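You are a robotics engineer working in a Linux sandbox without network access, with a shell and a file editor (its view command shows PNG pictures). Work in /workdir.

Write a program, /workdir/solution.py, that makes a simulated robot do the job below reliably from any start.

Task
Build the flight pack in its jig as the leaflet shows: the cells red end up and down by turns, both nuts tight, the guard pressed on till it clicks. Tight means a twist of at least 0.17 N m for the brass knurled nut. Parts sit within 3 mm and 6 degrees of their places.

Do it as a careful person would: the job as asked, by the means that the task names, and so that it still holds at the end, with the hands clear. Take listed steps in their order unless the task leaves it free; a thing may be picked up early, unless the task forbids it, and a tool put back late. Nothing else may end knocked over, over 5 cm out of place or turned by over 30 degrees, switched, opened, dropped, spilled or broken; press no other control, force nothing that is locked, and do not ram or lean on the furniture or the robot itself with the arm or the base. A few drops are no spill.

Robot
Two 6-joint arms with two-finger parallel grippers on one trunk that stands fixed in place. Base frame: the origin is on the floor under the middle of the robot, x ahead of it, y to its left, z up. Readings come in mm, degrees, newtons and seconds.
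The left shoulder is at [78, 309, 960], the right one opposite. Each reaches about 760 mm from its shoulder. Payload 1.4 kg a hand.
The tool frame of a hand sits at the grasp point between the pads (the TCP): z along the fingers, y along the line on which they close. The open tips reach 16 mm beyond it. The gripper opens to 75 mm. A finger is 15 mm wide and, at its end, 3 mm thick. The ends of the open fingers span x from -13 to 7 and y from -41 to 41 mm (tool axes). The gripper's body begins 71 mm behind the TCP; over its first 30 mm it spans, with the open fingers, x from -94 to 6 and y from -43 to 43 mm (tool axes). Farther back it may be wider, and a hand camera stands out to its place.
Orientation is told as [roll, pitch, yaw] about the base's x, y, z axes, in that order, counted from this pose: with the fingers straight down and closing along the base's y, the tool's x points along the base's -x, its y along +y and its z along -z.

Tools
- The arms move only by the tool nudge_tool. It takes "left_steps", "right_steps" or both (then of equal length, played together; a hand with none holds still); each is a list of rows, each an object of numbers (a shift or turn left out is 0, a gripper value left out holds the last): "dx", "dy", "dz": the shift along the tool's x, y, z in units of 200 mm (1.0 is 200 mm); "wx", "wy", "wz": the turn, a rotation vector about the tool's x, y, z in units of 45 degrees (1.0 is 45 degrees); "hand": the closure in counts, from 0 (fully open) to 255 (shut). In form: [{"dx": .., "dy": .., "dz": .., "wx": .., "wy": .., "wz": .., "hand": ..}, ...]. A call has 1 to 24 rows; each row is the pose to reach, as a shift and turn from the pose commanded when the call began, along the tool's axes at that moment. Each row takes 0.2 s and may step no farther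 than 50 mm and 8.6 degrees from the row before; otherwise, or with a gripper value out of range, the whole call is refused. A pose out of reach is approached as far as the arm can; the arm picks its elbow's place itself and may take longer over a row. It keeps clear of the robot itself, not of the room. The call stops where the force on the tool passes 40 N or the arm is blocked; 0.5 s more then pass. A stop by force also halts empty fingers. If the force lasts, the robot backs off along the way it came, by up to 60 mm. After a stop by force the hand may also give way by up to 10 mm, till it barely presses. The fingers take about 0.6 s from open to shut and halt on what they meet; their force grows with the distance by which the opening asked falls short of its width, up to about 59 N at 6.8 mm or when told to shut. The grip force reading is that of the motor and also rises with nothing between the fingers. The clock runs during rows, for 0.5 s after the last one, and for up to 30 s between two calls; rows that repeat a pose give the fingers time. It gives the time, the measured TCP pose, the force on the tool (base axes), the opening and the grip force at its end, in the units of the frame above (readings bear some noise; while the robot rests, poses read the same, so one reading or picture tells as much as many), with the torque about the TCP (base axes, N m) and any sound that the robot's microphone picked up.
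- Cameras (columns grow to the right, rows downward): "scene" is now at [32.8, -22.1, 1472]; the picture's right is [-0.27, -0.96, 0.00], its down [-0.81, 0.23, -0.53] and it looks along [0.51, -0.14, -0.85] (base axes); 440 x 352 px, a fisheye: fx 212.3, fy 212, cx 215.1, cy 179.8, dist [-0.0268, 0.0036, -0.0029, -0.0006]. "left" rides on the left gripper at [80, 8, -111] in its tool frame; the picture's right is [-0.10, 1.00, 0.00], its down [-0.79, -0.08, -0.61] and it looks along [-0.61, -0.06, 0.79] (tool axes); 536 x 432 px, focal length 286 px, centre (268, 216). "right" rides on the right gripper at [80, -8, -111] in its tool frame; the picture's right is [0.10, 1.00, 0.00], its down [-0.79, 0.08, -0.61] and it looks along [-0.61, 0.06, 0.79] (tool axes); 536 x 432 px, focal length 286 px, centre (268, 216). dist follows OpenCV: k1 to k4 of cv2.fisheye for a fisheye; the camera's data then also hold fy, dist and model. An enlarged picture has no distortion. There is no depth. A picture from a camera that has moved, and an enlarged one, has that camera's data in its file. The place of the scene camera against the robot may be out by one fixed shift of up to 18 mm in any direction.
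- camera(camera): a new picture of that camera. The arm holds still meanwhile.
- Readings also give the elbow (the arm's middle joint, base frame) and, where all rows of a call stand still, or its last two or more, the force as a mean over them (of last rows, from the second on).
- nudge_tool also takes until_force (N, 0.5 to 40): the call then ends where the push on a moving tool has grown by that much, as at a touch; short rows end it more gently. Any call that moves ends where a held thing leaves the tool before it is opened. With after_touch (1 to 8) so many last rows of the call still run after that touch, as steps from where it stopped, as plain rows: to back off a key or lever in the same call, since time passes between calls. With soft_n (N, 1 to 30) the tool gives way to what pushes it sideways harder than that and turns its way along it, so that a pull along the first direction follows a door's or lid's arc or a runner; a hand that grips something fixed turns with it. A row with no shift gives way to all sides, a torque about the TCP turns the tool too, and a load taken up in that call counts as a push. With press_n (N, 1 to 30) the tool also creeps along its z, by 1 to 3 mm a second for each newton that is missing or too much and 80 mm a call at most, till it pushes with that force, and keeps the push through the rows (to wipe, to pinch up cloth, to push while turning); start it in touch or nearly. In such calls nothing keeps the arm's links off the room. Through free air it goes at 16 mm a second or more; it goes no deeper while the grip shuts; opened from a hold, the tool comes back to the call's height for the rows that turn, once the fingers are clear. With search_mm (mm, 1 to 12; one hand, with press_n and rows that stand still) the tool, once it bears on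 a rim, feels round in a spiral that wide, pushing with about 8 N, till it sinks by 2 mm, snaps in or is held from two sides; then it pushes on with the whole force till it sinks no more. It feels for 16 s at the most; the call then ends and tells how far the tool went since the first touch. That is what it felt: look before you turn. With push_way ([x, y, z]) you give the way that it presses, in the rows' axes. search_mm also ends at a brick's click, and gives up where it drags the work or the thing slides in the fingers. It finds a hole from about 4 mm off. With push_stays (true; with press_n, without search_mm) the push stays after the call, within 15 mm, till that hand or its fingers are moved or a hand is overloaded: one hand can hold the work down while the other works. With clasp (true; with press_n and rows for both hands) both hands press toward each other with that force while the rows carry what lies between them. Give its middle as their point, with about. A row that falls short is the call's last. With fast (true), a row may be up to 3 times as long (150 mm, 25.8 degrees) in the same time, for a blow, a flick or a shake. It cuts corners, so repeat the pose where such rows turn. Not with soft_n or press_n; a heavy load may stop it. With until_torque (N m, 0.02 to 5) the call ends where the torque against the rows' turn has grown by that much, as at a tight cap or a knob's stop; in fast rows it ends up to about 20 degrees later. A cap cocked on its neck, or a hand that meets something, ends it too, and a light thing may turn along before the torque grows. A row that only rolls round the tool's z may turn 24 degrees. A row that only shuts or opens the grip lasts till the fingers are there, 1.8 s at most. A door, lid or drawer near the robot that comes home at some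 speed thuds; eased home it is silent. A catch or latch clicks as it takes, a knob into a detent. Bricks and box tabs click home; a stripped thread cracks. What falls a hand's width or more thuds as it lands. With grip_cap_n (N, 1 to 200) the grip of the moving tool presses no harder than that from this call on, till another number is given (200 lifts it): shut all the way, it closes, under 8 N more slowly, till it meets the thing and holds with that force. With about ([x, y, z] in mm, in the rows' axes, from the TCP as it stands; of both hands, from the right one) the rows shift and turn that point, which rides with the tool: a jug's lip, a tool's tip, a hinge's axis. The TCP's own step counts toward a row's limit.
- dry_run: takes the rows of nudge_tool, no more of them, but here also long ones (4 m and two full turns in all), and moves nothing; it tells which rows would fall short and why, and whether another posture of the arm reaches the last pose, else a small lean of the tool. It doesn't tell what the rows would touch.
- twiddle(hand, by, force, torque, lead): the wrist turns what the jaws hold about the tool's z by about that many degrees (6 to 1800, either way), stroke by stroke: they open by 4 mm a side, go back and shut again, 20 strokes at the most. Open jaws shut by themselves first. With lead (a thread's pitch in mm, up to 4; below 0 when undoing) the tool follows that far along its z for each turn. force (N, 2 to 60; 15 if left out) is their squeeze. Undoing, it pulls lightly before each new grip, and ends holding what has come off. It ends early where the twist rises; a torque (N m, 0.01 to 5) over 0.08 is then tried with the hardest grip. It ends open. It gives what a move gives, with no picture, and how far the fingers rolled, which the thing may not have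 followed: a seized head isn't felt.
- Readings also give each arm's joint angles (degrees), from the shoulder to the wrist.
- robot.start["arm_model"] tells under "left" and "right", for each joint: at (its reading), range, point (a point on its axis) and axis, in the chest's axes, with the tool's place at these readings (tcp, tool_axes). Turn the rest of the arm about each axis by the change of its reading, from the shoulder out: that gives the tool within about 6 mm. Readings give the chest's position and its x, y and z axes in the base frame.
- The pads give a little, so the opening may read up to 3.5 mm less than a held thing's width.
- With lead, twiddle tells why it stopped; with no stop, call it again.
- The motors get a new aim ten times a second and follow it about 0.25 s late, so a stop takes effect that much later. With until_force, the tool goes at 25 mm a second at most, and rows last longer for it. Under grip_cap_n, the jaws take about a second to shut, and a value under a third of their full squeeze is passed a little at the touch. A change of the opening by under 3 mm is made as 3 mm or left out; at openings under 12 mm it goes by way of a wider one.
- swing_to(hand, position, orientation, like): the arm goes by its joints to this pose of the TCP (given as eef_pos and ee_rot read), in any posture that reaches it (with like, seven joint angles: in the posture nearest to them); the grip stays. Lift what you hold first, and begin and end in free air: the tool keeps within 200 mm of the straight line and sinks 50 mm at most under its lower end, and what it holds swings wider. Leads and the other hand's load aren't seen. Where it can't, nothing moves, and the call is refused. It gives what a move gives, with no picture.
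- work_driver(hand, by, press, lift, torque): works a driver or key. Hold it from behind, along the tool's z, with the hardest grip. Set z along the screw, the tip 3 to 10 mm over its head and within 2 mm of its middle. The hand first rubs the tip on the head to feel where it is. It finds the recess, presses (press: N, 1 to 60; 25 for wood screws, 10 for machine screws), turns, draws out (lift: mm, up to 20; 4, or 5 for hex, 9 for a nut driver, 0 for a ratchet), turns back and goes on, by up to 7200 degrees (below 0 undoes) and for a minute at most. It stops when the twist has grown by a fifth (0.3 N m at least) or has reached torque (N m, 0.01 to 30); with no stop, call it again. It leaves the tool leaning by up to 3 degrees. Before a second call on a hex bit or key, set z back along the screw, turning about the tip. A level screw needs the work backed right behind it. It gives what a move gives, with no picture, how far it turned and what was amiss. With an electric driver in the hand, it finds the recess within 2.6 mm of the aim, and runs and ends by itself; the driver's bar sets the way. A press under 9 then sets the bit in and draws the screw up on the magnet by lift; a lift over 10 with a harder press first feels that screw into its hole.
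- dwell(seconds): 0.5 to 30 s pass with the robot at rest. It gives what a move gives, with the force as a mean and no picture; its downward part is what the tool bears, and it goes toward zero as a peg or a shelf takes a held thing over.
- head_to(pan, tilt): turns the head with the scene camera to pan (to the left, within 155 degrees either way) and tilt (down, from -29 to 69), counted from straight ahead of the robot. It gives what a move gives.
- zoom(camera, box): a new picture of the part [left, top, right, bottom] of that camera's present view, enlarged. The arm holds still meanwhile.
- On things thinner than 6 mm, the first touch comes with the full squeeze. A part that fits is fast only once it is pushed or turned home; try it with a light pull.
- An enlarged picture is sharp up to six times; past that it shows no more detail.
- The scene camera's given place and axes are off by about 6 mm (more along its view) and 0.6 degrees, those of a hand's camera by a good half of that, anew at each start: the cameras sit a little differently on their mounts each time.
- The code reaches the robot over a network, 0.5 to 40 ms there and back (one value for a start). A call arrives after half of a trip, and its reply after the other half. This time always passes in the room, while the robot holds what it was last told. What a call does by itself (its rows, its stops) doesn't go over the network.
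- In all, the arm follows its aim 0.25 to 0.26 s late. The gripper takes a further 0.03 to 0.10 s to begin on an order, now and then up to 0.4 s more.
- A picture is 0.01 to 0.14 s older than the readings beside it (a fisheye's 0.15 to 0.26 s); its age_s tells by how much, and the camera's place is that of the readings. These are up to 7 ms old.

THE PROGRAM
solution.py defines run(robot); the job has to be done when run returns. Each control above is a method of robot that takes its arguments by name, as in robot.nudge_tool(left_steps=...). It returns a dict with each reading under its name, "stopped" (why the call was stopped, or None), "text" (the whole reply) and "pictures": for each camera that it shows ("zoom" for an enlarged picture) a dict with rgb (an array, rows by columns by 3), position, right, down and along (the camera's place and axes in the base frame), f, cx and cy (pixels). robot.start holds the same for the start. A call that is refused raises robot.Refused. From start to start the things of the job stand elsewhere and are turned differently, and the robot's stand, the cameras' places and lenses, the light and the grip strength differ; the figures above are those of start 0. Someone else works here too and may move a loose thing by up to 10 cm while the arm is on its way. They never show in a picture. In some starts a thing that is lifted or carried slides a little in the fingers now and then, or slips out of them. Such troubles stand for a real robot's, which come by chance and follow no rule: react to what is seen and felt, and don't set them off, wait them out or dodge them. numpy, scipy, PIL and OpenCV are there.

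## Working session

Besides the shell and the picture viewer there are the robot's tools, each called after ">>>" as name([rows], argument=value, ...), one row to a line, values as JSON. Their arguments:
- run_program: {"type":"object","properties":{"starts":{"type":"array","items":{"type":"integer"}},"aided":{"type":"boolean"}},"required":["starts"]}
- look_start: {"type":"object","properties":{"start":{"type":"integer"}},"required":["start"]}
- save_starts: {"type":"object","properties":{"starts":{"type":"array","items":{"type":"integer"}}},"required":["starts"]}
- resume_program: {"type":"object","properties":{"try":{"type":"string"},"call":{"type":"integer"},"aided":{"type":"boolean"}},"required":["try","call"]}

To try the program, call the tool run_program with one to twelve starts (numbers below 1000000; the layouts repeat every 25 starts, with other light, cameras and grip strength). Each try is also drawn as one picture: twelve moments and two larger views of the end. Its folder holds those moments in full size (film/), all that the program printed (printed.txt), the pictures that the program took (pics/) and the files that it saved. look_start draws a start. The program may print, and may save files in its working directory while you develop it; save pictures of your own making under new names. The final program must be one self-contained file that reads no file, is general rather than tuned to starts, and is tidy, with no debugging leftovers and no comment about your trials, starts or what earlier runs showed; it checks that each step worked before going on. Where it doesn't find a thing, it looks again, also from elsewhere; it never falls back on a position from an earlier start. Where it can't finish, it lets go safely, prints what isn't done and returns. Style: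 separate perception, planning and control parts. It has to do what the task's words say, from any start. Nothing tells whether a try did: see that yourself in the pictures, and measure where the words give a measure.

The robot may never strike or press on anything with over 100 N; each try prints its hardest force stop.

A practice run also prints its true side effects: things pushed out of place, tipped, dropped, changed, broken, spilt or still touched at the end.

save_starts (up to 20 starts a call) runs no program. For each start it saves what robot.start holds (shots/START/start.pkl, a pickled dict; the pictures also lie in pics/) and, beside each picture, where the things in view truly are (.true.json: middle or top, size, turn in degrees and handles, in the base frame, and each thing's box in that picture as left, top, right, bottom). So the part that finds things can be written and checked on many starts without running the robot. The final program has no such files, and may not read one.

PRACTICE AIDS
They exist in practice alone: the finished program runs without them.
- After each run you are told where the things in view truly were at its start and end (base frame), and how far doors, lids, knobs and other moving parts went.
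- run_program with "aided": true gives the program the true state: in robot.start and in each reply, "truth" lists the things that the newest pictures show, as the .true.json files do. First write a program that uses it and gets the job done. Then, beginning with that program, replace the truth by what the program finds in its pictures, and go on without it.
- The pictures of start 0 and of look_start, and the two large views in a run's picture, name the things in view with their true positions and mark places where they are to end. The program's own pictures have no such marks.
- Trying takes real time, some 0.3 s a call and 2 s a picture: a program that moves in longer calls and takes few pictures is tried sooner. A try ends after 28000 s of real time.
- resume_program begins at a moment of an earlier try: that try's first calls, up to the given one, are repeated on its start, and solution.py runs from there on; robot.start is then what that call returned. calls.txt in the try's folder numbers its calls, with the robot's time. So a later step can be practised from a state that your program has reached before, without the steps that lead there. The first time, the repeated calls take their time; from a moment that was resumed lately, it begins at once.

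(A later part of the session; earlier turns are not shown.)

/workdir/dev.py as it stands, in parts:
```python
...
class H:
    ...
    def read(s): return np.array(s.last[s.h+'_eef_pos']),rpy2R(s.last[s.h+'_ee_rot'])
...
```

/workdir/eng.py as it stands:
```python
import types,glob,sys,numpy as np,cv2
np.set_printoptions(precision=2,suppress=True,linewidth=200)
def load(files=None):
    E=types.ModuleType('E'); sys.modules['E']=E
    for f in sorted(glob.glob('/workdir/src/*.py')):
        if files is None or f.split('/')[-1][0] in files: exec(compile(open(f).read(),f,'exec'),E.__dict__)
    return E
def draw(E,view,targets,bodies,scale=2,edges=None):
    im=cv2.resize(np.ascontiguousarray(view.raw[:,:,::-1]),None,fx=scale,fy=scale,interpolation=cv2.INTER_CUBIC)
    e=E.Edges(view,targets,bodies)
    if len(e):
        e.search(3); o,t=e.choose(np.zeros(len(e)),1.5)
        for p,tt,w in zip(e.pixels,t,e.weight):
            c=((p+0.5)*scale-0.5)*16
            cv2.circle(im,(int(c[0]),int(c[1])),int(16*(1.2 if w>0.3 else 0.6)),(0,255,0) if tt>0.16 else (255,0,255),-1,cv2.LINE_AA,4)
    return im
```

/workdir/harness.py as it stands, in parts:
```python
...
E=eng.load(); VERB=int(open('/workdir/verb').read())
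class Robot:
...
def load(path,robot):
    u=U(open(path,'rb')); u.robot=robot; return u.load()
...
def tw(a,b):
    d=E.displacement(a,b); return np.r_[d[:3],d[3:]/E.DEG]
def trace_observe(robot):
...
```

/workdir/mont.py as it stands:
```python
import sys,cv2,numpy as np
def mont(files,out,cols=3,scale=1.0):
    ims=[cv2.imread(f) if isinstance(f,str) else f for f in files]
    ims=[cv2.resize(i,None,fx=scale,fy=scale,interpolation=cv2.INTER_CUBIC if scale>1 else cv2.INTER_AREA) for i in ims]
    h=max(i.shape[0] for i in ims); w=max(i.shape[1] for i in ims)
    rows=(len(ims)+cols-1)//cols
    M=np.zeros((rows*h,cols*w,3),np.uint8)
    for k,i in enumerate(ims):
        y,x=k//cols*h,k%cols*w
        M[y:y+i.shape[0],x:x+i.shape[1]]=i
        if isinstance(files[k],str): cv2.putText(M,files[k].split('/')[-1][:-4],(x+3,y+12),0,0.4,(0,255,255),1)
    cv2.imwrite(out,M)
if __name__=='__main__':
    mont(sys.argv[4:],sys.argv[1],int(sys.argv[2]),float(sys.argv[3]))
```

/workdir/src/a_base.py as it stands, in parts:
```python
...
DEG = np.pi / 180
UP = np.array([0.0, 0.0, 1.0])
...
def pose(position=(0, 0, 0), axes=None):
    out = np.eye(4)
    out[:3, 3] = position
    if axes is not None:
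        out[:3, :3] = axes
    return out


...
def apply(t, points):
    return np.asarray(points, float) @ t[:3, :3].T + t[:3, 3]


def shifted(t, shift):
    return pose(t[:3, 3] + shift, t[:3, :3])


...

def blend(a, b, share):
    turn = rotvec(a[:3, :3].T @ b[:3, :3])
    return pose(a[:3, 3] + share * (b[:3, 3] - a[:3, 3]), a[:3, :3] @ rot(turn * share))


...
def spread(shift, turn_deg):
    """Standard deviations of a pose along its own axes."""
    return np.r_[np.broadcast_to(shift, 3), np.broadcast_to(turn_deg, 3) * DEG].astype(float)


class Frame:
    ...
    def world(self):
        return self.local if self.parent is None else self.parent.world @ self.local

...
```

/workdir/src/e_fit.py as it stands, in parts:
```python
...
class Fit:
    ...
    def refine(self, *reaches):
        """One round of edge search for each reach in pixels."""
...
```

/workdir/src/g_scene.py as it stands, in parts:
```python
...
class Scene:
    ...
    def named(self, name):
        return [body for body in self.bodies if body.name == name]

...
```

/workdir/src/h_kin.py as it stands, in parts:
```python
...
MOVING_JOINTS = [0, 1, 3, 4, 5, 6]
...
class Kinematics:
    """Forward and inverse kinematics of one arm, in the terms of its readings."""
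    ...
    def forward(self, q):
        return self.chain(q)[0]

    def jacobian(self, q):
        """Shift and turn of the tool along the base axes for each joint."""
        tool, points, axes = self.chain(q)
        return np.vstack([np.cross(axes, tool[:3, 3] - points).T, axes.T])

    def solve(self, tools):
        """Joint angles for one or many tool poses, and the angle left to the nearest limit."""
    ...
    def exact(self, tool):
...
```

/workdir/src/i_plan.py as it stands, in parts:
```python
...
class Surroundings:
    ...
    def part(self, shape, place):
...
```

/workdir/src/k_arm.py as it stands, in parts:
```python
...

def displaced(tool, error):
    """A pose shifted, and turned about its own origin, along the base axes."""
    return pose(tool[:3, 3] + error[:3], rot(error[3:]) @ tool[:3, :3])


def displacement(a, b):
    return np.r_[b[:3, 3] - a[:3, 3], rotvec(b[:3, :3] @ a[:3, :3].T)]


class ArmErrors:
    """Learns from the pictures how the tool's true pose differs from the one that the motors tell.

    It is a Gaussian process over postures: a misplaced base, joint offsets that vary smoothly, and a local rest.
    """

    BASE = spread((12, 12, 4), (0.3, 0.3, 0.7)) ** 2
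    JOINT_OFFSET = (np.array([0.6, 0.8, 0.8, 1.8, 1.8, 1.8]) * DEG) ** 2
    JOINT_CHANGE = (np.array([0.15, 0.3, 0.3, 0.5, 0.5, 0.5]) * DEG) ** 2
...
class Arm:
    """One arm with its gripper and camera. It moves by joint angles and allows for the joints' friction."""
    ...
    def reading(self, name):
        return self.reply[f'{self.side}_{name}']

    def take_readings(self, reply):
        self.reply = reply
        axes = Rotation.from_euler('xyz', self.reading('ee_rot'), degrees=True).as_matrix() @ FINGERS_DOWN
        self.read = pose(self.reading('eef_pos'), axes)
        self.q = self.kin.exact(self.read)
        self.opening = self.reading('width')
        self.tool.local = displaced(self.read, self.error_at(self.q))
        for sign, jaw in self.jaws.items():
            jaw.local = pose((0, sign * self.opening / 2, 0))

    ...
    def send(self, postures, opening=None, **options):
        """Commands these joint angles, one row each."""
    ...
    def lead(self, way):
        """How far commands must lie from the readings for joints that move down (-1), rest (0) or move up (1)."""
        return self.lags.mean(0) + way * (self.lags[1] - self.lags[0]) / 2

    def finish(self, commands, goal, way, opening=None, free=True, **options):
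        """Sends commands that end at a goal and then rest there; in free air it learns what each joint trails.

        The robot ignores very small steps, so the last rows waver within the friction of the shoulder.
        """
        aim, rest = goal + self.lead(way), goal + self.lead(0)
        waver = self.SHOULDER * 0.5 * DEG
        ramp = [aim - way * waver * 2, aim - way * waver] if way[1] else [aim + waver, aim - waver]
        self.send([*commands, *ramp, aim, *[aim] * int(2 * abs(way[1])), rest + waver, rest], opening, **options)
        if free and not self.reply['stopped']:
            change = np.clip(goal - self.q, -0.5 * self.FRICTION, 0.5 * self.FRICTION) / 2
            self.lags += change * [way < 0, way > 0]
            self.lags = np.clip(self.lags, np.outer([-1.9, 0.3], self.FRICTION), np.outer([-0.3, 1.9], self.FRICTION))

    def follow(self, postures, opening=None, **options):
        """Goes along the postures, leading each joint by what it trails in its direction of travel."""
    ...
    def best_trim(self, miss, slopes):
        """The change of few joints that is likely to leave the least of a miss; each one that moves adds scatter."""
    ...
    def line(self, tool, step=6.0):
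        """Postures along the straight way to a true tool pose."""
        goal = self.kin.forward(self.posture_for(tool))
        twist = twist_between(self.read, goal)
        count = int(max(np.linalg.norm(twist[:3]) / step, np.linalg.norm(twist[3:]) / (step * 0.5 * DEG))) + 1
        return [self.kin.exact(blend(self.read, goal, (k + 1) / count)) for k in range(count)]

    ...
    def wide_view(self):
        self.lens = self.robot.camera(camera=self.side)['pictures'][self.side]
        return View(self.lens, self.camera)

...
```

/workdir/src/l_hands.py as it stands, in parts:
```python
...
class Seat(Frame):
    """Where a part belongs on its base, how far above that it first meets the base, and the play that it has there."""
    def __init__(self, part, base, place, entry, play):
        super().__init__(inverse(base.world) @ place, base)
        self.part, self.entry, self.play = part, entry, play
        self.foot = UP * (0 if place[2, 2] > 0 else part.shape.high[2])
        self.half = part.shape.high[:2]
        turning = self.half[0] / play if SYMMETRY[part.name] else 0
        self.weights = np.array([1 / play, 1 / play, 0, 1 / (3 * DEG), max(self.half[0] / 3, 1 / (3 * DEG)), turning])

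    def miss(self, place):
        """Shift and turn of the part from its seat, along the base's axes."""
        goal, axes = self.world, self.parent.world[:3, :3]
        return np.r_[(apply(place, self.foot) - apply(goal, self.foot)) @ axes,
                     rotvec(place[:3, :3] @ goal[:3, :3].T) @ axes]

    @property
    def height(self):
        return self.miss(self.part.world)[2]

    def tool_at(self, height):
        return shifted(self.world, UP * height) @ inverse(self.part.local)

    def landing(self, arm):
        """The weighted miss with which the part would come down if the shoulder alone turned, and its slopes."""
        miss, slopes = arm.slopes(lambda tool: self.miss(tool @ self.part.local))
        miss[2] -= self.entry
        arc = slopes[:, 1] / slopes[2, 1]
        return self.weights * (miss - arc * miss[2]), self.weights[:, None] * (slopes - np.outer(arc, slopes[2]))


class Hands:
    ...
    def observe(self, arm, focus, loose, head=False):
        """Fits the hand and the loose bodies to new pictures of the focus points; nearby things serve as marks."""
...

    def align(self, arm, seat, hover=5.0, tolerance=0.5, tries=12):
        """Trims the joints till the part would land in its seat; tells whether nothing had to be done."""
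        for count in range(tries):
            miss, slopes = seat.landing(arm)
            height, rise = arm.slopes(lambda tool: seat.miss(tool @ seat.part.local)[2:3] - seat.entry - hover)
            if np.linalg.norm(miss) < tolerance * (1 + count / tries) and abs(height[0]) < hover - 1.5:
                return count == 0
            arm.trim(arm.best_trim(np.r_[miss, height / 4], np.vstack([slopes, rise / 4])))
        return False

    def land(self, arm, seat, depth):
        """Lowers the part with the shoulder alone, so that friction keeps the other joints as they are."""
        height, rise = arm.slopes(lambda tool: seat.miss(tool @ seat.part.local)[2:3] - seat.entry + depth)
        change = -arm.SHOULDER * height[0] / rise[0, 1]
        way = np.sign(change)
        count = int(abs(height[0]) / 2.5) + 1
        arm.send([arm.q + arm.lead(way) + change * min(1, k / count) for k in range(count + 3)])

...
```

>>> resume_program(try="013_start1", call=51)

```text
start 1: the program ran to its end; ended at 300 s after 156 calls; force stops 0; side effects: pack shell is still touched; picture: runs/018_start1/film.png
truly, at the start (base frame, mm): cell shell middle [388.0, -329.0, 786.0], turned -90.0 degrees; lithium cell middle [478.0, 164.0, 776.0], turned -90.0 degrees; lithium cell middle [478.0, 216.0, 776.0], turned -90.0 degrees; lithium cell middle [534.0, 113.0, 776.0], turned -90.0 degrees; lithium cell middle [534.0, 216.0, 776.0], turned -90.0 degrees; lithium cell middle [478.0, 112.0, 776.0], turned -90.0 degrees; orange spacer frame middle [456.0, -311.0, 745.0], turned -90.0 degrees; green contact board middle [623.0, -288.0, 750.0], turned -31.0 degrees; blue pack cover middle [398.0, -81.0, 745.0], turned -68.0 degrees; brass knurled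 nut middle [428.0, 72.0, 746.0], turned 86.0 degrees; brass knurled nut middle [413.0, 194.0, 746.0], turned -107.0 degrees; red connector guard middle [446.0, 288.0, 747.0], turned -82.0 degrees
truly, at the end (base frame, mm): cell shell middle [524.0, -71.0, 802.0], turned -90.0 degrees; lithium cell middle [534.0, 113.0, 776.0], turned -90.0 degrees; orange spacer frame middle [456.0, -311.0, 745.0], turned -90.0 degrees; green contact board middle [623.0, -288.0, 750.0], turned -31.0 degrees; blue pack cover middle [398.0, -81.0, 745.0], turned -68.0 degrees; brass knurled nut middle [428.0, 72.0, 746.0], turned 86.0 degrees; red connector guard middle [446.0, 288.0, 747.0], turned -82.0 degrees; flight pack leaflet middle [730.0, -52.0, 885.0], turned -88.0 degrees
  0.86  0.93  0.03] h 10.5
   trim [0.   0.59 0.   0.2  0.23 0.  ] got [0.07 0.41 0.06 0.1  0.41 0.07] land [-0.04  0.05  0.    0.87  0.73 -0.1 ] h 6.5
   trim [0.   0.17 0.   0.   0.   0.  ] got [-0.07  0.09  0.09 -0.1  -0.04  0.01] land [ 0.65  0.53  0.    0.88  0.75 -0.27] h 5.3
   trim [ 0.    0.    0.    0.   -0.13  0.  ] got [ 0.03 -0.06  0.12 -0.09 -0.1  -0.05] land [-0.28 -0.04  0.    0.88  0.8  -0.04] h 5.4
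   trim [ 0.    0.    0.    0.    0.   -0.01] got [-0.06 -0.03  0.04  0.01 -0.01 -0.06] land [ 0.57  0.05  0.    0.87  0.8  -0.04] h 5.5
look [-0.49  2.84 15.27  3.27  1.7  -0.19] land [ 0.88  0.97  0.    0.87  0.69 -0.46]
   trim [ 0.    0.    0.    0.   -0.21  0.  ] got [ 0.07  0.07 -0.17  0.13 -0.34  0.08] land [-2.22 -0.57  0.    0.81  0.85 -0.29] h 6.4
   trim [0.   0.   0.   0.   0.38 0.  ] got [-0.02 -0.02  0.06  0.    0.31 -0.04] land [-0.18  0.03  0.    0.85  0.71 -0.33] h 6.2
   trim [ 0.   0.   0.   0.   0.  -0.1] got [ 0.04 -0.01  0.   -0.11  0.04 -0.22] land [-0.84  0.84  0.    0.91  0.71  0.26] h 6.3
   trim [0.   0.   0.   0.15 0.   0.  ] got [-0.02  0.06 -0.05  0.29 -0.03 -0.02] land [ 0.13 -0.85  0.    0.83  0.67  0.25] h 5.9
   trim [ 0.   0.   0.  -0.1  0.   0. ] got [-0.04 -0.03 -0.02 -0.35 -0.05 -0.11] land [-0.76  1.96  0.    0.93  0.75  0.42] h 6.4
   trim [0.   0.   0.   0.28 0.   0.  ] got [0.03 0.08 0.23 0.12 0.03 0.  ] land [-0.05 -0.45  0.    0.87  0.7   0.49] h 4.6
   trim [0.   0.   0.   0.   0.   0.11] got [-0.05 -0.03  0.03  0.05 -0.02  0.13] land [ 0.83 -0.84  0.    0.84  0.69  0.07] h 4.7
   trim [ 0.    0.    0.   -0.14  0.    0.  ] got [ 0.06 -0.09  0.18 -0.61  0.01  0.02] land [-1.31  1.91  0.    0.98  0.79  0.17] h 5.0
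   trim [0.   0.   0.   0.31 0.   0.  ] got [-0.1   0.08 -0.11  0.33 -0.02  0.01] land [ 0.71  0.91  0.    0.9   0.74 -0.09] h 4.6
   trim [ 0.    0.    0.    0.   -0.17  0.  ] got [0. 0. 0. 0. 0. 0.] land [ 0.71  0.91  0.    0.9   0.74 -0.09] h 4.6
   trim [ 0.    0.    0.    0.   -0.17  0.  ] got [-0.03 -0.04  0.1  -0.1  -0.1  -0.01] land [ 0.59  0.94  0.    0.9   0.8  -0.1 ] h 4.5
   trim [ 0.    0.    0.    0.   -0.16  0.  ] got [ 0.05  0.03 -0.1   0.15 -0.26  0.03] land [-1.19 -0.58  0.    0.83  0.89  0.03] h 4.8
landed [-0.74 -0.72  4.52  2.34  1.75  0.03] dq [ 0.02  1.06  0.07 -0.4  -0.   -0.  ] F [-1.2, -0.4, 0.5] 298.0
seen [-0.82 -0.48  5.4   2.34  1.89  0.04]
lifted [-1.98  0.88 11.67  2.82  2.16 -0.02]
[[-0.38 -2.22 -0.55 -0.65 -0.78 -0.65]
 [ 0.38  1.42  0.55  0.33  0.53  0.48]]
```

```bash
cd /workdir; grep -v trim runs/018_start1/printed.txt | cut -c1-200; head -12 runs/018_start1/printed.txt | cut -c1-200
```

```text
look [-0.06  1.39 14.71  0.19 -0.12 -0.22] land [ 1.47 -1.15  0.   -0.14 -0.19 -0.53]
look [-0.78 -0.78  8.15 -0.29  0.45  0.3 ] land [-1.54 -0.77  0.   -0.07  0.24  0.73]
look [-0.2   1.85 14.6   0.4   0.35 -0.02] land [ 1.19 -0.32  0.   -0.06  0.04 -0.05]
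look [-0.76  1.87 13.44  0.52  0.65  0.  ] land [-0.05  0.4   0.    0.02  0.22 -0.  ]
landed [-0.02 -0.85  4.04 -0.18  0.26  0.02] dq [ 0.08  1.11 -0.04 -0.22  0.05  0.04] F [0.8, -0.3, 0.2] 137.8
seen [ 0.39 -0.51  4.37 -0.19  0.36  0.09]
lifted [-1.    1.48 13.15  0.68  0.72  0.15]
look [-0.57  1.28 11.68  0.61  0.7   0.07] land [-0.22  0.49  0.    0.11  0.28  0.17]
look [-1.57  2.2  14.9   1.35  1.23  0.07] land [-1.04  0.1   0.    0.24  0.47  0.17]
look [-1.    1.15 14.27  1.42  1.25  0.07] land [-0.25 -1.28  0.    0.29  0.49  0.17]
look [-0.7   1.98 14.53  2.49  1.57  0.12] land [ 0.33 -0.05  0.    0.64  0.64  0.29]
landed [ 0.14 -1.18  2.06  1.82  1.27  0.01] dq [-0.01  1.53 -0.19 -0.23 -0.18 -0.14] F [-0.6, -0.5, 1.6] 216.1
seen [ 0.41 -0.54  2.77  1.88  1.41 -0.01]
lifted [-1.1   1.97 13.13  2.55  1.78 -0.08]
look [-0.54  1.2  11.59  2.41  1.63 -0.01] land [-0.19  0.41  0.    0.71  0.74 -0.03]
look [-0.38  1.23 10.72  2.41  1.62 -0.15] land [-0.17  0.99  0.    0.74  0.75 -0.38]
look [-0.61  2.76 13.67  2.84  1.83 -0.04] land [ 0.24  1.79  0.    0.78  0.79 -0.11]
look [-0.49  2.84 15.27  3.27  1.7  -0.19] land [ 0.88  0.97  0.    0.87  0.69 -0.46]
landed [-0.74 -0.72  4.52  2.34  1.75  0.03] dq [ 0.02  1.06  0.07 -0.4  -0.   -0.  ] F [-1.2, -0.4, 0.5] 298.0
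seen [-0.82 -0.48  5.4   2.34  1.89  0.04]
lifted [-1.98  0.88 11.67  2.82  2.16 -0.02]
[[-0.38 -2.22 -0.55 -0.65 -0.78 -0.65]
 [ 0.38  1.42  0.55  0.33  0.53  0.48]]
look [-0.06  1.39 14.71  0.19 -0.12 -0.22] land [ 1.47 -1.15  0.   -0.14 -0.19 -0.53]
   trim [ 0.    0.    0.   -0.22 -0.15  0.  ] got [-0.09  0.06 -0.04  0.01 -0.01 -0.09] land [ 2.41 -0.44  0.   -0.11 -0.17 -0.5 ] h 5.3
   trim [ 0.    0.    0.   -0.19 -0.35  0.  ] got [ 0.04 -0.03  0.57 -0.45 -0.04  0.02] land [ 1.71 -0.87  0.   -0.07 -0.12 -0.44] h 3.1
   trim [ 0.    0.    0.   -0.2  -0.21  0.  ] got [-0.07  0.01 -0.02 -0.34 -0.28  0.02] land [ 0.07  1.35  0.   -0.01  0.07 -0.59] h 3.2
   trim [ 0.    0.    0.    0.18 -0.12 -0.23] got [-0.04 -0.04  0.12  0.16  0.01 -0.39] land [ 1.39  0.19  0.   -0.04  0.03  0.23] h 3.0
   trim [ 0.    0.    0.    0.   -0.22  0.  ] got [-0.04 -0.01  0.2   0.08 -0.12 -0.01] land [ 2.   -1.56  0.   -0.1   0.05  0.19] h 2.2
   trim [ 0.   -0.29  0.   -0.3  -0.2   0.  ] got [ 0.04  0.01 -0.05 -0.41 -0.34 -0.03] land [-1.83  0.52  0.   -0.02  0.28  0.46] h 2.6
   trim [ 0.   -0.28  0.    0.17  0.25  0.  ] got [-0.11 -0.04  0.36 -0.19  0.27 -0.04] land [1.4  1.22 0.   0.03 0.16 0.22] h 1.3
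   trim [ 0.   -0.41  0.    0.   -0.3   0.  ] got [-0.02  0.02 -0.07  0.04 -0.21  0.08] land [ 0.46  0.87  0.   -0.01  0.26  0.04] h 1.5
   trim [ 0.   -0.39  0.    0.   -0.13  0.  ] got [ 0.07 -0.16  0.19 -0.02 -0.   -0.03] land [-0.08 -0.5   0.   -0.03  0.25  0.29] h 2.0
look [-0.78 -0.78  8.15 -0.29  0.45  0.3 ] land [-1.54 -0.77  0.   -0.07  0.24  0.73]
   trim [ 0.   -0.67  0.    0.    0.31  0.24] got [-0.01 -0.88 -0.5   0.52  0.4   0.32] land [ 1.56 -0.47  0.   -0.1  -0.02 -0.08] h 9.4
```

```bash
cd /workdir; cat > solution.py <<'EOF'
import sys; sys.path.insert(0,'/workdir')
from harness import *
def run(robot):
    robot=Robot(robot,51); trace_observe(robot)
    H,arm,b,goal=load('/workdir/runs/013_start1/ck_0051.pkl',robot)
    for a in H.arms: a.lags=np.array([-a.FRICTION,a.FRICTION])
    arm.follow(arm.line(E.shifted(arm.tool.world,E.UP*15)))
    q=arm.q
    print(arm.reply.keys(), arm.reply['pictures'].keys())
    def pr(tag): print(tag,arm.reading('eef_pos'),arm.reading('ee_rot'),arm.reading('joint angles'),(arm.q-q)/E.DEG,arm.reading('contact_force'))
    pr('start')
    for i in range(5): arm.send([q]); pr('hold')
    w=arm.SHOULDER*0.5*E.DEG
    for i in range(6): arm.send([q+w,q-w,q]); pr('waver')
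    for i in range(4):
        arm.take_readings(robot.dwell(seconds=1)); pr('dwell')
        p=robot.camera(camera=arm.side)['pictures'][arm.side]; print(p['position'],p['along'],p['right'])
    for i in range(4): arm.send([q+w*0.3,q]); pr('small')
EOF
```

```text
(no output)
```

>>> resume_program(try="013_start1", call=51)

```text
start 1: the program ran to its end; ended at 110 s after 24 calls; force stops 0; side effects: pack shell is still touched; picture: runs/019_start1/film.png
truly, at the start (base frame, mm): cell shell middle [388.0, -329.0, 786.0], turned -90.0 degrees; lithium cell middle [478.0, 164.0, 776.0], turned -90.0 degrees; lithium cell middle [478.0, 216.0, 776.0], turned -90.0 degrees; lithium cell middle [534.0, 113.0, 776.0], turned -90.0 degrees; lithium cell middle [534.0, 216.0, 776.0], turned -90.0 degrees; lithium cell middle [478.0, 112.0, 776.0], turned -90.0 degrees; orange spacer frame middle [456.0, -311.0, 745.0], turned -90.0 degrees; green contact board middle [623.0, -288.0, 750.0], turned -31.0 degrees; blue pack cover middle [398.0, -81.0, 745.0], turned -68.0 degrees; brass knurled nut middle [428.0, 72.0, 746.0], turned 86.0 degrees; brass knurled nut middle [413.0, 194.0, 746.0], turned -107.0 degrees; red connector guard middle [446.0, 288.0, 747.0], turned -82.0 degrees
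truly, at the end (base frame, mm): cell shell middle [523.0, -73.0, 812.0], turned -90.0 degrees; lithium cell middle [478.0, 164.0, 776.0], turned -90.0 degrees; lithium cell middle [534.0, 113.0, 776.0], turned -90.0 degrees; lithium cell middle [478.0, 112.0, 776.0], turned -90.0 degrees; orange spacer frame middle [456.0, -311.0, 745.0], turned -90.0 degrees; green contact board middle [623.0, -288.0, 750.0], turned -31.0 degrees; blue pack cover middle [398.0, -81.0, 745.0], turned -68.0 degrees; red connector guard middle [446.0, 288.0, 747.0], turned -82.0 degrees; flight pack leaflet middle [730.0, -52.0, 885.0], turned -88.0 degrees
0.02  0.07 -0.02 -0.03 -0.01 -0.08] [0.2, -0.2, -0.6]
hold [523.3, -88.0, 799.7] [1.3, -16.3, 88.7] [24.0, 62.3, 0.0, 50.0, 61.8, 74.7, -64.1] [ 0.02  0.07 -0.02 -0.03 -0.01 -0.08] [0.7, -0.2, -0.4]
waver [521.4, -89.2, 797.4] [1.6, -16.2, 88.6] [23.9, 62.3, 0.0, 50.5, 61.6, 74.7, -64.1] [-0.03 -0.13  0.89 -0.43 -0.04 -0.11] [1.9, 1.6, -0.5]
waver [521.4, -88.5, 797.4] [1.7, -16.2, 88.6] [24.0, 62.3, 0.0, 50.5, 61.6, 74.7, -64.1] [ 0.03  0.1   0.44 -0.13 -0.08 -0.08] [1.1, 0.5, -0.5]
waver [521.3, -88.3, 797.4] [1.7, -16.2, 88.6] [24.0, 62.3, 0.0, 50.6, 61.6, 74.7, -64.1] [ 0.06  0.09  0.46 -0.15 -0.08 -0.05] [0.7, 0.5, -1.7]
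waver [521.2, -88.9, 797.5] [1.7, -16.1, 88.6] [24.0, 62.3, 0.0, 50.5, 61.7, 74.7, -64.1] [ 0.03  0.04  0.54 -0.12  0.01 -0.09] [-0.9, 0.5, -0.8]
waver [521.2, -89.0, 797.6] [1.8, -16.1, 88.6] [23.9, 62.3, 0.0, 50.5, 61.8, 74.7, -64.1] [ 0.01  0.16  0.28  0.12 -0.04 -0.14] [-0.3, -0.1, -0.7]
waver [521.1, -88.8, 797.8] [1.8, -16.1, 88.6] [24.0, 62.3, 0.0, 50.4, 61.8, 74.7, -64.1] [ 0.03  0.14  0.27  0.14 -0.04 -0.11] [-1.6, 0.4, -0.6]
dwell [520.9, -88.3, 797.9] [1.7, -16.1, 88.6] [24.0, 62.3, 0.0, 50.4, 61.8, 74.7, -64.1] [ 0.11 -0.01  0.53 -0.09  0.02 -0.01] [-2.9, 0.1, -0.8]
[ 529.4 -195.9  880.3] [-0.06  0.81 -0.59] [-1.   -0.08  0.  ]
dwell [521.0, -88.2, 797.9] [1.7, -16.1, 88.6] [24.0, 62.3, 0.0, 50.4, 61.8, 74.7, -64.1] [ 0.11  0.04  0.44 -0.05  0.02 -0.  ] [-1.9, -1.1, -0.2]
[ 529.4 -195.9  880.3] [-0.06  0.81 -0.59] [-1.   -0.08  0.  ]
dwell [520.9, -88.3, 798.0] [1.7, -16.1, 88.6] [24.0, 62.3, 0.0, 50.4, 61.8, 74.7, -64.1] [ 0.11 -0.01  0.52 -0.07  0.02 -0.01] [-1.2, -0.9, -1.1]
[ 529.5 -195.9  880.4] [-0.06  0.81 -0.59] [-1.   -0.08  0.  ]
dwell [520.9, -88.3, 798.0] [1.7, -16.1, 88.6] [24.0, 62.3, 0.0, 50.4, 61.8, 74.7, -64.1] [ 0.11 -0.01  0.52 -0.07  0.02 -0.01] [-1.7, -0.5, -1.2]
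[ 529.5 -195.8  880.4] [-0.06  0.81 -0.59] [-1.   -0.08  0.  ]
small [521.2, -89.0, 797.9] [1.7, -16.1, 88.6] [24.0, 62.3, 0.0, 50.4, 61.8, 74.7, -64.1] [ 0.02  0.    0.52 -0.06  0.01 -0.1 ] [-2.7, -0.8, -1.0]
small [521.1, -88.8, 797.9] [1.7, -16.1, 88.6] [24.0, 62.3, 0.0, 50.4, 61.8, 74.7, -64.1] [ 0.04 -0.01  0.53 -0.07  0.01 -0.07] [-3.2, -1.2, -1.9]
small [521.2, -88.7, 797.9] [1.7, -16.1, 88.6] [24.0, 62.3, 0.0, 50.3, 61.8, 74.7, -64.1] [ 0.05  0.04  0.44 -0.03  0.01 -0.06] [-3.5, -1.7, -1.3]
small [521.4, -88.2, 798.0] [1.7, -16.1, 88.6] [24.0, 62.3, 0.0, 50.3, 61.8, 74.7, -64.1] [ 0.09  0.17  0.17  0.1   0.01 -0.02] [-1.3, -1.0, -1.0]
```

```bash
cd /workdir; cat runs/019_start1/printed.txt | cut -c1-400
```

```text
dict_keys(['stopped', 'text', 'time_s', 'left_eef_pos', 'left_ee_rot', 'left_contact_force', 'left_ft_torque', 'left_width', 'left_grasp_force', 'left_joint angles', 'left_elbow', 'right_eef_pos', 'right_ee_rot', 'right_contact_force', 'right_ft_torque', 'right_width', 'right_grasp_force', 'right_joint angles', 'right_elbow', "right joints allow a turn about the tool's z of", 'chest position', 'ch
start [523.3, -88.2, 800.2] [1.3, -16.3, 88.6] [23.9, 62.3, 0.0, 49.9, 61.9, 74.7, -64.1] [0. 0. 0. 0. 0. 0.] [2.9, 1.0, -0.3]
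hold [523.3, -88.0, 799.8] [1.3, -16.3, 88.7] [24.0, 62.3, 0.0, 50.0, 61.8, 74.7, -64.1] [ 0.02  0.06 -0.03 -0.01 -0.01 -0.08] [-0.3, 0.6, 0.0]
hold [523.3, -88.0, 799.8] [1.3, -16.3, 88.7] [24.0, 62.3, 0.0, 50.0, 61.8, 74.7, -64.1] [ 0.02  0.06 -0.03 -0.01 -0.01 -0.08] [0.8, 0.2, 0.1]
hold [523.3, -88.0, 799.7] [1.3, -16.3, 88.7] [24.0, 62.3, 0.0, 50.0, 61.8, 74.7, -64.1] [ 0.02  0.07 -0.02 -0.03 -0.01 -0.08] [0.4, -0.9, -0.3]
hold [523.3, -88.0, 799.7] [1.3, -16.3, 88.7] [24.0, 62.3, 0.0, 50.0, 61.8, 74.7, -64.1] [ 0.02  0.07 -0.02 -0.03 -0.01 -0.08] [0.2, -0.2, -0.6]
hold [523.3, -88.0, 799.7] [1.3, -16.3, 88.7] [24.0, 62.3, 0.0, 50.0, 61.8, 74.7, -64.1] [ 0.02  0.07 -0.02 -0.03 -0.01 -0.08] [0.7, -0.2, -0.4]
waver [521.4, -89.2, 797.4] [1.6, -16.2, 88.6] [23.9, 62.3, 0.0, 50.5, 61.6, 74.7, -64.1] [-0.03 -0.13  0.89 -0.43 -0.04 -0.11] [1.9, 1.6, -0.5]
waver [521.4, -88.5, 797.4] [1.7, -16.2, 88.6] [24.0, 62.3, 0.0, 50.5, 61.6, 74.7, -64.1] [ 0.03  0.1   0.44 -0.13 -0.08 -0.08] [1.1, 0.5, -0.5]
waver [521.3, -88.3, 797.4] [1.7, -16.2, 88.6] [24.0, 62.3, 0.0, 50.6, 61.6, 74.7, -64.1] [ 0.06  0.09  0.46 -0.15 -0.08 -0.05] [0.7, 0.5, -1.7]
waver [521.2, -88.9, 797.5] [1.7, -16.1, 88.6] [24.0, 62.3, 0.0, 50.5, 61.7, 74.7, -64.1] [ 0.03  0.04  0.54 -0.12  0.01 -0.09] [-0.9, 0.5, -0.8]
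waver [521.2, -89.0, 797.6] [1.8, -16.1, 88.6] [23.9, 62.3, 0.0, 50.5, 61.8, 74.7, -64.1] [ 0.01  0.16  0.28  0.12 -0.04 -0.14] [-0.3, -0.1, -0.7]
waver [521.1, -88.8, 797.8] [1.8, -16.1, 88.6] [24.0, 62.3, 0.0, 50.4, 61.8, 74.7, -64.1] [ 0.03  0.14  0.27  0.14 -0.04 -0.11] [-1.6, 0.4, -0.6]
dwell [520.9, -88.3, 797.9] [1.7, -16.1, 88.6] [24.0, 62.3, 0.0, 50.4, 61.8, 74.7, -64.1] [ 0.11 -0.01  0.53 -0.09  0.02 -0.01] [-2.9, 0.1, -0.8]
[ 529.4 -195.9  880.3] [-0.06  0.81 -0.59] [-1.   -0.08  0.  ]
dwell [521.0, -88.2, 797.9] [1.7, -16.1, 88.6] [24.0, 62.3, 0.0, 50.4, 61.8, 74.7, -64.1] [ 0.11  0.04  0.44 -0.05  0.02 -0.  ] [-1.9, -1.1, -0.2]
[ 529.4 -195.9  880.3] [-0.06  0.81 -0.59] [-1.   -0.08  0.  ]
dwell [520.9, -88.3, 798.0] [1.7, -16.1, 88.6] [24.0, 62.3, 0.0, 50.4, 61.8, 74.7, -64.1] [ 0.11 -0.01  0.52 -0.07  0.02 -0.01] [-1.2, -0.9, -1.1]
[ 529.5 -195.9  880.4] [-0.06  0.81 -0.59] [-1.   -0.08  0.  ]
dwell [520.9, -88.3, 798.0] [1.7, -16.1, 88.6] [24.0, 62.3, 0.0, 50.4, 61.8, 74.7, -64.1] [ 0.11 -0.01  0.52 -0.07  0.02 -0.01] [-1.7, -0.5, -1.2]
[ 529.5 -195.8  880.4] [-0.06  0.81 -0.59] [-1.   -0.08  0.  ]
small [521.2, -89.0, 797.9] [1.7, -16.1, 88.6] [24.0, 62.3, 0.0, 50.4, 61.8, 74.7, -64.1] [ 0.02  0.    0.52 -0.06  0.01 -0.1 ] [-2.7, -0.8, -1.0]
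small [521.1, -88.8, 797.9] [1.7, -16.1, 88.6] [24.0, 62.3, 0.0, 50.4, 61.8, 74.7, -64.1] [ 0.04 -0.01  0.53 -0.07  0.01 -0.07] [-3.2, -1.2, -1.9]
small [521.2, -88.7, 797.9] [1.7, -16.1, 88.6] [24.0, 62.3, 0.0, 50.3, 61.8, 74.7, -64.1] [ 0.05  0.04  0.44 -0.03  0.01 -0.06] [-3.5, -1.7, -1.3]
small [521.4, -88.2, 798.0] [1.7, -16.1, 88.6] [24.0, 62.3, 0.0, 50.3, 61.8, 74.7, -64.1] [ 0.09  0.17  0.17  0.1   0.01 -0.02] [-1.3, -1.0, -1.0]
```

```bash
cd /workdir; cat > solution.py <<'EOF'
import sys; sys.path.insert(0,'/workdir')
from harness import *
def run(robot):
    robot=Robot(robot,51); trace_observe(robot)
    H,arm,b,goal=load('/workdir/runs/013_start1/ck_0051.pkl',robot)
    for a in H.arms: a.lags=np.array([-a.FRICTION,a.FRICTION])
    sc=H.scene; marks=[x for x in sc.bodies if x.name in('jig','cover')]
    w=arm.SHOULDER*0.3*E.DEG
    q=arm.q; ref=arm.tool.world; out=[]
    def pr(tag):
        v=arm.wide_view()
        f=E.Fit([v],marks,sc.bodies+arm.bodies,{arm.tool:E.spread(3,1)}).refine(6,3,2,2)
        print(tag,tw(r0,arm.read),'seen',tw(ref,arm.tool.world),np.array(arm.reading('joint angles'))[E.MOVING_JOINTS],arm.reading('elbow'))
    r0=arm.read
    for i in range(14): arm.send([q+w,q-w,q]); pr('waver')
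    o=H.arms[0]
    for i in range(5): o.send([o.q+w*10,o.q]); arm.take_readings(o.reply); pr('other')
    print(arm.reply['text'])
EOF
```

```text
(no output)
```

>>> resume_program(try="013_start1", call=51)

```text
start 1: the program ran to its end; ended at 109 s after 38 calls; force stops 0; side effects: pack shell is still touched; picture: runs/020_start1/film.png
truly, at the start (base frame, mm): cell shell middle [388.0, -329.0, 786.0], turned -90.0 degrees; lithium cell middle [478.0, 164.0, 776.0], turned -90.0 degrees; lithium cell middle [478.0, 216.0, 776.0], turned -90.0 degrees; lithium cell middle [534.0, 113.0, 776.0], turned -90.0 degrees; lithium cell middle [534.0, 216.0, 776.0], turned -90.0 degrees; lithium cell middle [478.0, 112.0, 776.0], turned -90.0 degrees; orange spacer frame middle [456.0, -311.0, 745.0], turned -90.0 degrees; green contact board middle [623.0, -288.0, 750.0], turned -31.0 degrees; blue pack cover middle [398.0, -81.0, 745.0], turned -68.0 degrees; brass knurled nut middle [428.0, 72.0, 746.0], turned 86.0 degrees; brass knurled nut middle [413.0, 194.0, 746.0], turned -107.0 degrees; red connector guard middle [446.0, 288.0, 747.0], turned -82.0 degrees
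truly, at the end (base frame, mm): cell shell middle [525.0, -72.0, 803.0], turned -90.0 degrees; lithium cell middle [534.0, 113.0, 776.0], turned -90.0 degrees; orange spacer frame middle [456.0, -311.0, 745.0], turned -90.0 degrees; green contact board middle [623.0, -288.0, 750.0], turned -31.0 degrees; blue pack cover middle [398.0, -81.0, 745.0], turned -68.0 degrees; red connector guard middle [446.0, 288.0, 747.0], turned -82.0 degrees; flight pack leaflet middle [730.0, -52.0, 885.0], turned -88.0 degrees
.92 -2.12 -0.01  0.82 -0.17] [ 24.   62.8  51.6  59.4  74.7 -64.1] [293.1, -196.2, 1080.8]
waver [-1.4  -1.1  -1.4  -0.09  0.39  0.01] seen [-1.5  -0.93 -2.13 -0.    0.82 -0.18] [ 24.   62.8  51.6  59.4  74.7 -64.1] [293.1, -196.2, 1080.8]
waver [-1.3  -1.5  -1.5  -0.19  0.39  0.01] seen [-1.5  -0.92 -2.13 -0.01  0.82 -0.17] [ 24.   62.8  51.6  59.4  74.7 -64.1] [293.1, -196.2, 1080.8]
waver [-1.4  -1.2  -1.4  -0.09  0.39  0.01] seen [-1.5  -0.96 -2.15  0.01  0.83 -0.19] [ 24.   62.8  51.6  59.4  74.7 -64.1] [293.1, -196.2, 1080.8]
waver [-1.5  -1.2  -1.4  -0.19  0.39  0.01] seen [-1.6  -0.89 -2.17 -0.01  0.84 -0.16] [ 24.   62.8  51.6  59.4  74.7 -64.1] [293.1, -196.2, 1080.8]
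waver [-1.6  -1.   -1.3  -0.19  0.39  0.01] seen [-1.55 -0.86 -2.01 -0.02  0.84 -0.16] [ 24.1  62.8  51.6  59.4  74.7 -64.1] [293.1, -196.2, 1080.8]
waver [-1.1  -1.7  -1.1  -0.19  0.39  0.01] seen [-1.39 -0.83 -1.62  0.    0.79 -0.16] [ 24.   62.8  51.5  59.5  74.7 -64.1] [293.1, -196.2, 1080.8]
other [-1.   -1.7  -1.1  -0.19  0.39  0.01] seen [-1.34 -0.79 -1.58  0.    0.78 -0.15] [ 24.   62.8  51.5  59.5  74.7 -64.1] [293.1, -196.2, 1080.8]
other [-1.   -1.7  -1.1  -0.09  0.39  0.01] seen [-1.28 -0.76 -1.56  0.02  0.77 -0.16] [ 24.   62.8  51.5  59.5  74.7 -64.1] [293.0, -195.8, 1079.9]
other [-0.9  -1.6  -1.   -0.09  0.29 -0.01] seen [-1.18 -0.76 -1.54  0.01  0.77 -0.16] [ 24.   62.8  51.5  59.5  74.7 -64.1] [293.0, -195.8, 1079.9]
other [-0.9  -1.5  -1.   -0.09  0.29 -0.01] seen [-1.17 -0.73 -1.52  0.02  0.76 -0.15] [ 24.   62.8  51.5  59.5  74.7 -64.1] [293.0, -195.8, 1079.9]
other [-0.8  -1.5  -0.9  -0.09  0.29 -0.01] seen [-1.16 -0.73 -1.54  0.03  0.76 -0.16] [ 24.   62.9  51.4  59.5  74.7 -64.1] [293.0, -195.8, 1079.9]
time_s: 109.1
left_eef_pos: [199.2, 483.3, 959.3]
left_ee_rot: [0.1, 5.5, 44.8]
left_contact_force: [0.4, 0.6, -0.4]
left_ft_torque: [-0.03, 0.0, 0.0]
left_width: 75.0
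left_grasp_force: 0.1
left_joint angles: [-51.1, 5.6, 0.0, 104.6, 75.3, 90.7, -6.3]
left_elbow: [89.0, 336.0, 1222.9]
right_eef_pos: [524.1, -87.5, 788.8]
right_ee_rot: [1.0, -16.5, 88.8]
right_contact_force: [-1.4, -0.3, -0.6]
right_ft_torque: [-0.04, -0.01, -0.02]
right_width: 26.4
right_grasp_force: 51.6
right_joint angles: [24.0, 62.9, 0.0, 51.4, 59.5, 74.7, -64.1]
right_elbow: [293.0, -195.8, 1079.9]
left joints allow a turn about the tool's z of: [120.0, -130.0]
chest position: [-0.1, -0.0, 960.1]
chest axes: [[1.0, 0.0, 0.0], [0.0, 1.0, 0.0], [0.0, 0.0, 1.0]]
head pan, tilt: [-0.1, 58.1]
```

```bash
cd /workdir; head -19 runs/020_start1/printed.txt | cut -c1-400
```

```text
waver [ 0.4 -0.7  0.   0.   0.   0. ] seen [ 0.12 -0.19 -0.75  0.17  0.45 -0.17] [ 24.   62.8  51.4  59.3  74.7 -64.1] [293.1, -196.2, 1080.8]
waver [-0.4  0.1 -0.2  0.   0.   0.1] seen [ 0.1  -0.2  -0.69  0.17  0.43 -0.17] [ 24.1  62.8  51.4  59.3  74.7 -64.1] [293.1, -196.2, 1080.8]
waver [ 0.   -0.7   0.    0.    0.1   0.03] seen [-0.05 -0.25 -0.83  0.14  0.52 -0.17] [ 24.   62.8  51.4  59.3  74.7 -64.1] [293.1, -196.2, 1080.8]
waver [ 0.   -0.6   0.    0.    0.1   0.03] seen [-0.07 -0.24 -0.87  0.13  0.53 -0.17] [ 24.   62.8  51.4  59.3  74.7 -64.1] [293.1, -196.2, 1080.8]
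waver [-1.5  -1.4  -1.3  -0.09  0.39  0.01] seen [-1.4  -0.84 -1.99 -0.    0.82 -0.16] [ 24.   62.8  51.6  59.4  74.7 -64.1] [293.1, -196.2, 1080.8]
waver [-1.   -1.   -0.1  -0.09  0.29 -0.01] seen [-1.04 -0.67 -0.86  0.04  0.72 -0.16] [ 24.   62.8  51.4  59.6  74.7 -64.1] [293.1, -196.2, 1080.8]
waver [-0.9  -1.2  -0.1  -0.09  0.29 -0.01] seen [-1.03 -0.68 -0.91  0.03  0.73 -0.16] [ 24.   62.8  51.4  59.6  74.7 -64.1] [293.1, -196.2, 1080.8]
waver [-1.3  -1.3  -1.4  -0.09  0.39  0.01] seen [-1.5  -0.92 -2.12 -0.01  0.82 -0.17] [ 24.   62.8  51.6  59.4  74.7 -64.1] [293.1, -196.2, 1080.8]
waver [-1.4  -1.1  -1.4  -0.09  0.39  0.01] seen [-1.5  -0.93 -2.13 -0.    0.82 -0.18] [ 24.   62.8  51.6  59.4  74.7 -64.1] [293.1, -196.2, 1080.8]
waver [-1.3  -1.5  -1.5  -0.19  0.39  0.01] seen [-1.5  -0.92 -2.13 -0.01  0.82 -0.17] [ 24.   62.8  51.6  59.4  74.7 -64.1] [293.1, -196.2, 1080.8]
waver [-1.4  -1.2  -1.4  -0.09  0.39  0.01] seen [-1.5  -0.96 -2.15  0.01  0.83 -0.19] [ 24.   62.8  51.6  59.4  74.7 -64.1] [293.1, -196.2, 1080.8]
waver [-1.5  -1.2  -1.4  -0.19  0.39  0.01] seen [-1.6  -0.89 -2.17 -0.01  0.84 -0.16] [ 24.   62.8  51.6  59.4  74.7 -64.1] [293.1, -196.2, 1080.8]
waver [-1.6  -1.   -1.3  -0.19  0.39  0.01] seen [-1.55 -0.86 -2.01 -0.02  0.84 -0.16] [ 24.1  62.8  51.6  59.4  74.7 -64.1] [293.1, -196.2, 1080.8]
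waver [-1.1  -1.7  -1.1  -0.19  0.39  0.01] seen [-1.39 -0.83 -1.62  0.    0.79 -0.16] [ 24.   62.8  51.5  59.5  74.7 -64.1] [293.1, -196.2, 1080.8]
other [-1.   -1.7  -1.1  -0.19  0.39  0.01] seen [-1.34 -0.79 -1.58  0.    0.78 -0.15] [ 24.   62.8  51.5  59.5  74.7 -64.1] [293.1, -196.2, 1080.8]
other [-1.   -1.7  -1.1  -0.09  0.39  0.01] seen [-1.28 -0.76 -1.56  0.02  0.77 -0.16] [ 24.   62.8  51.5  59.5  74.7 -64.1] [293.0, -195.8, 1079.9]
other [-0.9  -1.6  -1.   -0.09  0.29 -0.01] seen [-1.18 -0.76 -1.54  0.01  0.77 -0.16] [ 24.   62.8  51.5  59.5  74.7 -64.1] [293.0, -195.8, 1079.9]
other [-0.9  -1.5  -1.   -0.09  0.29 -0.01] seen [-1.17 -0.73 -1.52  0.02  0.76 -0.15] [ 24.   62.8  51.5  59.5  74.7 -64.1] [293.0, -195.8, 1079.9]
other [-0.8  -1.5  -0.9  -0.09  0.29 -0.01] seen [-1.16 -0.73 -1.54  0.03  0.76 -0.16] [ 24.   62.9  51.4  59.5  74.7 -64.1] [293.0, -195.8, 1079.9]
```

```bash
cd /workdir; cat > /tmp/t1.py <<'EOF'
import sys; sys.path.insert(0,'/workdir')
import eng,pickle,numpy as np
E=eng.load()
from scipy.spatial.transform import Rotation
for run in('008_start1','017_start3'):
  start,log=pickle.load(open(f'runs/{run}/log.pkl','rb'))
  if run[2]=='8': print(start['arm_model']['right'])
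  for side in('left','right'):
    k=E.Kinematics(start,side); rows=[]
    for n,a,r in log:
        if side+'_eef_pos' in r:
            axes=Rotation.from_euler('xyz',r[side+'_ee_rot'],degrees=True).as_matrix()@E.FINGERS_DOWN
            q=np.array(r[side+'_joint angles'])[E.MOVING_JOINTS]*E.DEG
            d=E.displacement(k.forward(q),E.pose(r[side+'_eef_pos'],axes)); rows.append(np.r_[d[:3],d[3:]/E.DEG,q/E.DEG])
    rows=np.unique(np.array(rows).round(3),axis=0); print(run,side,len(rows),'mean',rows[:,:6].mean(0),'sd',rows[:,:6].std(0),'max',np.abs(rows[:,:6]).max(0))
EOF
python3 /tmp/t1.py
```

```text
{'at': [39.82, 7.95, 0.0, 87.97, 84.02, 89.37, 39.09], 'range': [[-148.0, 173.0], [-88.0, 118.0], [0.0, 0.0], [2.0, 175.0], [-88.0, 88.0], [2.0, 178.0], [-118.0, 118.0]], 'point': [[60.0, -300.0, -40.9], [75.3, -287.2, 0.0], [75.3, -287.2, 0.0], [103.4, -263.8, 261.5], [295.3, -103.8, 295.9], [325.8, -78.5, 221.9], [295.2, -103.4, 186.6]], 'axis': [[0.0, 0.0, 1.0], [-0.6403, 0.7681, 0.0], [0.0, 0.0, 0.0], [-0.6403, 0.7681, 0.0], [-0.6403, 0.7681, 0.0], [-0.7681, -0.6403, -0.001], [-0.0063, 0.0091, -0.9999]], 'slides': [False, False, False, False, False, False, False], 'tcp': [250.4, -102.8, 55.8], 'tool_axes': [[-0.9999, -0.0126, 0.0061], [-0.0126, 0.9999, 0.0092], [-0.0063, 0.0091, -0.9999]]}
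008_start1 left 13 mean [ 0.34 -0.13  0.15  0.01 -0.05 -0.03] sd [0.19 0.26 0.29 0.05 0.05 0.05] max [0.68 0.67 0.51 0.1  0.11 0.09]
008_start1 right 33 mean [-0.14 -0.07 -0.04  0.   -0.   -0.01] sd [0.25 0.25 0.26 0.04 0.06 0.05] max [0.6  0.51 0.49 0.09 0.1  0.11]
017_start3 left 6 mean [ 0.03 -0.09 -0.29 -0.05  0.01 -0.01] sd [0.07 0.07 0.05 0.   0.   0.  ] max [0.15 0.17 0.34 0.05 0.01 0.01]
017_start3 right 197 mean [ 0.07  0.13  0.04 -0.   -0.01  0.01] sd [0.2  0.26 0.28 0.04 0.06 0.04] max [0.6  0.85 0.76 0.1  0.15 0.12]
```

```bash
cd /workdir
python3 - <<'EOF'
p='src/h_kin.py'; s=open(p).read()
s+='''
    def fused(self, angles, tool):
        """The posture that suits both the rounded joint readings and the rounded pose reading."""
        scale = 1 / spread(0.1, 0.04)
        j = self.jacobian(angles) * scale[:, None]
        miss = displacement(self.forward(angles), tool) * scale
        return angles + np.linalg.solve(j.T @ j + np.eye(6) / (0.04 * DEG) ** 2, j.T @ miss)
'''
open(p,'w').write(s)
p='src/k_arm.py'; s=open(p).read()
a=s.index("def displaced("); b=s.index("class ArmErrors")
move=s[a:b]; s=s[:a]+s[b:]
s=s.replace("""        self.read = pose(self.reading('eef_pos'), axes)
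        self.q = self.kin.exact(self.read)
""","""        angles = np.array(self.reading('joint angles'))[MOVING_JOINTS] * DEG
        self.q = self.kin.fused(angles, pose(self.reading('eef_pos'), axes))
        self.read = self.kin.forward(self.q)
""")
s=s.replace("""            change = np.clip(goal - self.q, -0.5 * self.FRICTION, 0.5 * self.FRICTION) / 2
""","""            gain = np.where(np.abs(self.q - before) < 0.07 * DEG, 0.8, 0.5)
            change = np.clip((goal - self.q) * gain, -0.3 * self.FRICTION, 0.3 * self.FRICTION)
""").replace("""        aim, rest = goal + self.lead(way), goal + self.lead(0)
""","""        before, aim, rest = self.q, goal + self.lead(way), goal + self.lead(0)
""")
open(p,'w').write(s)
p='src/a_base.py'; s=open(p).read()
s=s.replace("def blend(",move+"def blend(")
open(p,'w').write(s)
p='src/l_hands.py'; s=open(p).read()
a=s.index("    def align(self"); b=s.index("    def land(self")
s=s[:a]+'''    def align(self, arm, seat, hover=6.5, tolerance=0.55, tries=10):
        """Looks and trims the joints till the part would land in its seat."""
        for count in range(tries):
            self.observe(arm, seat.focus, {seat.part: spread(1, 1)}, head=True)
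            miss, slopes = seat.landing(arm)
            height, rise = arm.slopes(lambda tool: seat.miss(tool @ seat.part.local)[2:3] - seat.entry - hover)
            if np.linalg.norm(miss) < tolerance * (1 + count / tries):
                return
            arm.trim(arm.best_trim(np.r_[miss, height / 7], np.vstack([slopes, rise / 7])))

'''+s[b:]
s=s.replace('''    def tool_at(self, height):''','''    @property
    def focus(self):
        corners = self.part.shape.corners * (1, 1, 0) + self.foot
        return np.vstack([apply(self.world, corners * (1.2, 1.5, 1)) + UP * (self.entry + z) for z in (-10, 25)])

    def tool_at(self, height):''')
s=s.replace("1 / (3 * DEG), max(self.half[0] / 3, 1 / (3 * DEG))","1 / (2.5 * DEG), max(self.half[0] / 3, 1 / (2.5 * DEG))")
open(p,'w').write(s)
EOF
cat > solution.py <<'EOF'
import sys; sys.path.insert(0,'/workdir')
from harness import *
def run(robot):
    robot=Robot(robot,51); trace_observe(robot)
    H,arm,b,goal=load('/workdir/runs/013_start1/ck_0051.pkl',robot)
    for a in H.arms: a.lags=np.array([-a.FRICTION,a.FRICTION])
    jig=H.scene.named('jig')[0]
    seat=E.Seat(b,jig,jig.world@E.pose((0,0,5.5)),9,0.6)
    old=E.Arm.trim
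    def trim(self,change,**k):
        print('   land',seat.landing(self)[0],'h %.1f'%(seat.height-seat.entry),end=' ')
        q=self.q; old(self,change,**k)
        print('trim',change/E.DEG,'got',(self.q-q)/E.DEG)
    E.Arm.trim=trim
    D=np.repeat([1,E.DEG],3)
    for attempt in range(4):
        arm.follow(arm.line(seat.tool_at(9+18)@E.pose((attempt*3-5,3,0))))
        arm.follow(arm.line(seat.tool_at(9+6.5)))
        H.align(arm,seat)
        print('look',seat.miss(b.world)/D,'land',seat.landing(arm)[0])
        q=arm.q
        H.land(arm,seat,3); print('landed',seat.miss(b.world)/D,'dq',(arm.q-q)/E.DEG,'F',arm.reading('contact_force'),robot.t)
        H.observe(arm,seat.focus,{b:E.spread(1,1)},head=True)
        print('seen',seat.miss(b.world)/D)
        H.land(arm,seat,-6)
    print(arm.lags/E.DEG)
EOF
```

```text
(no output)
```

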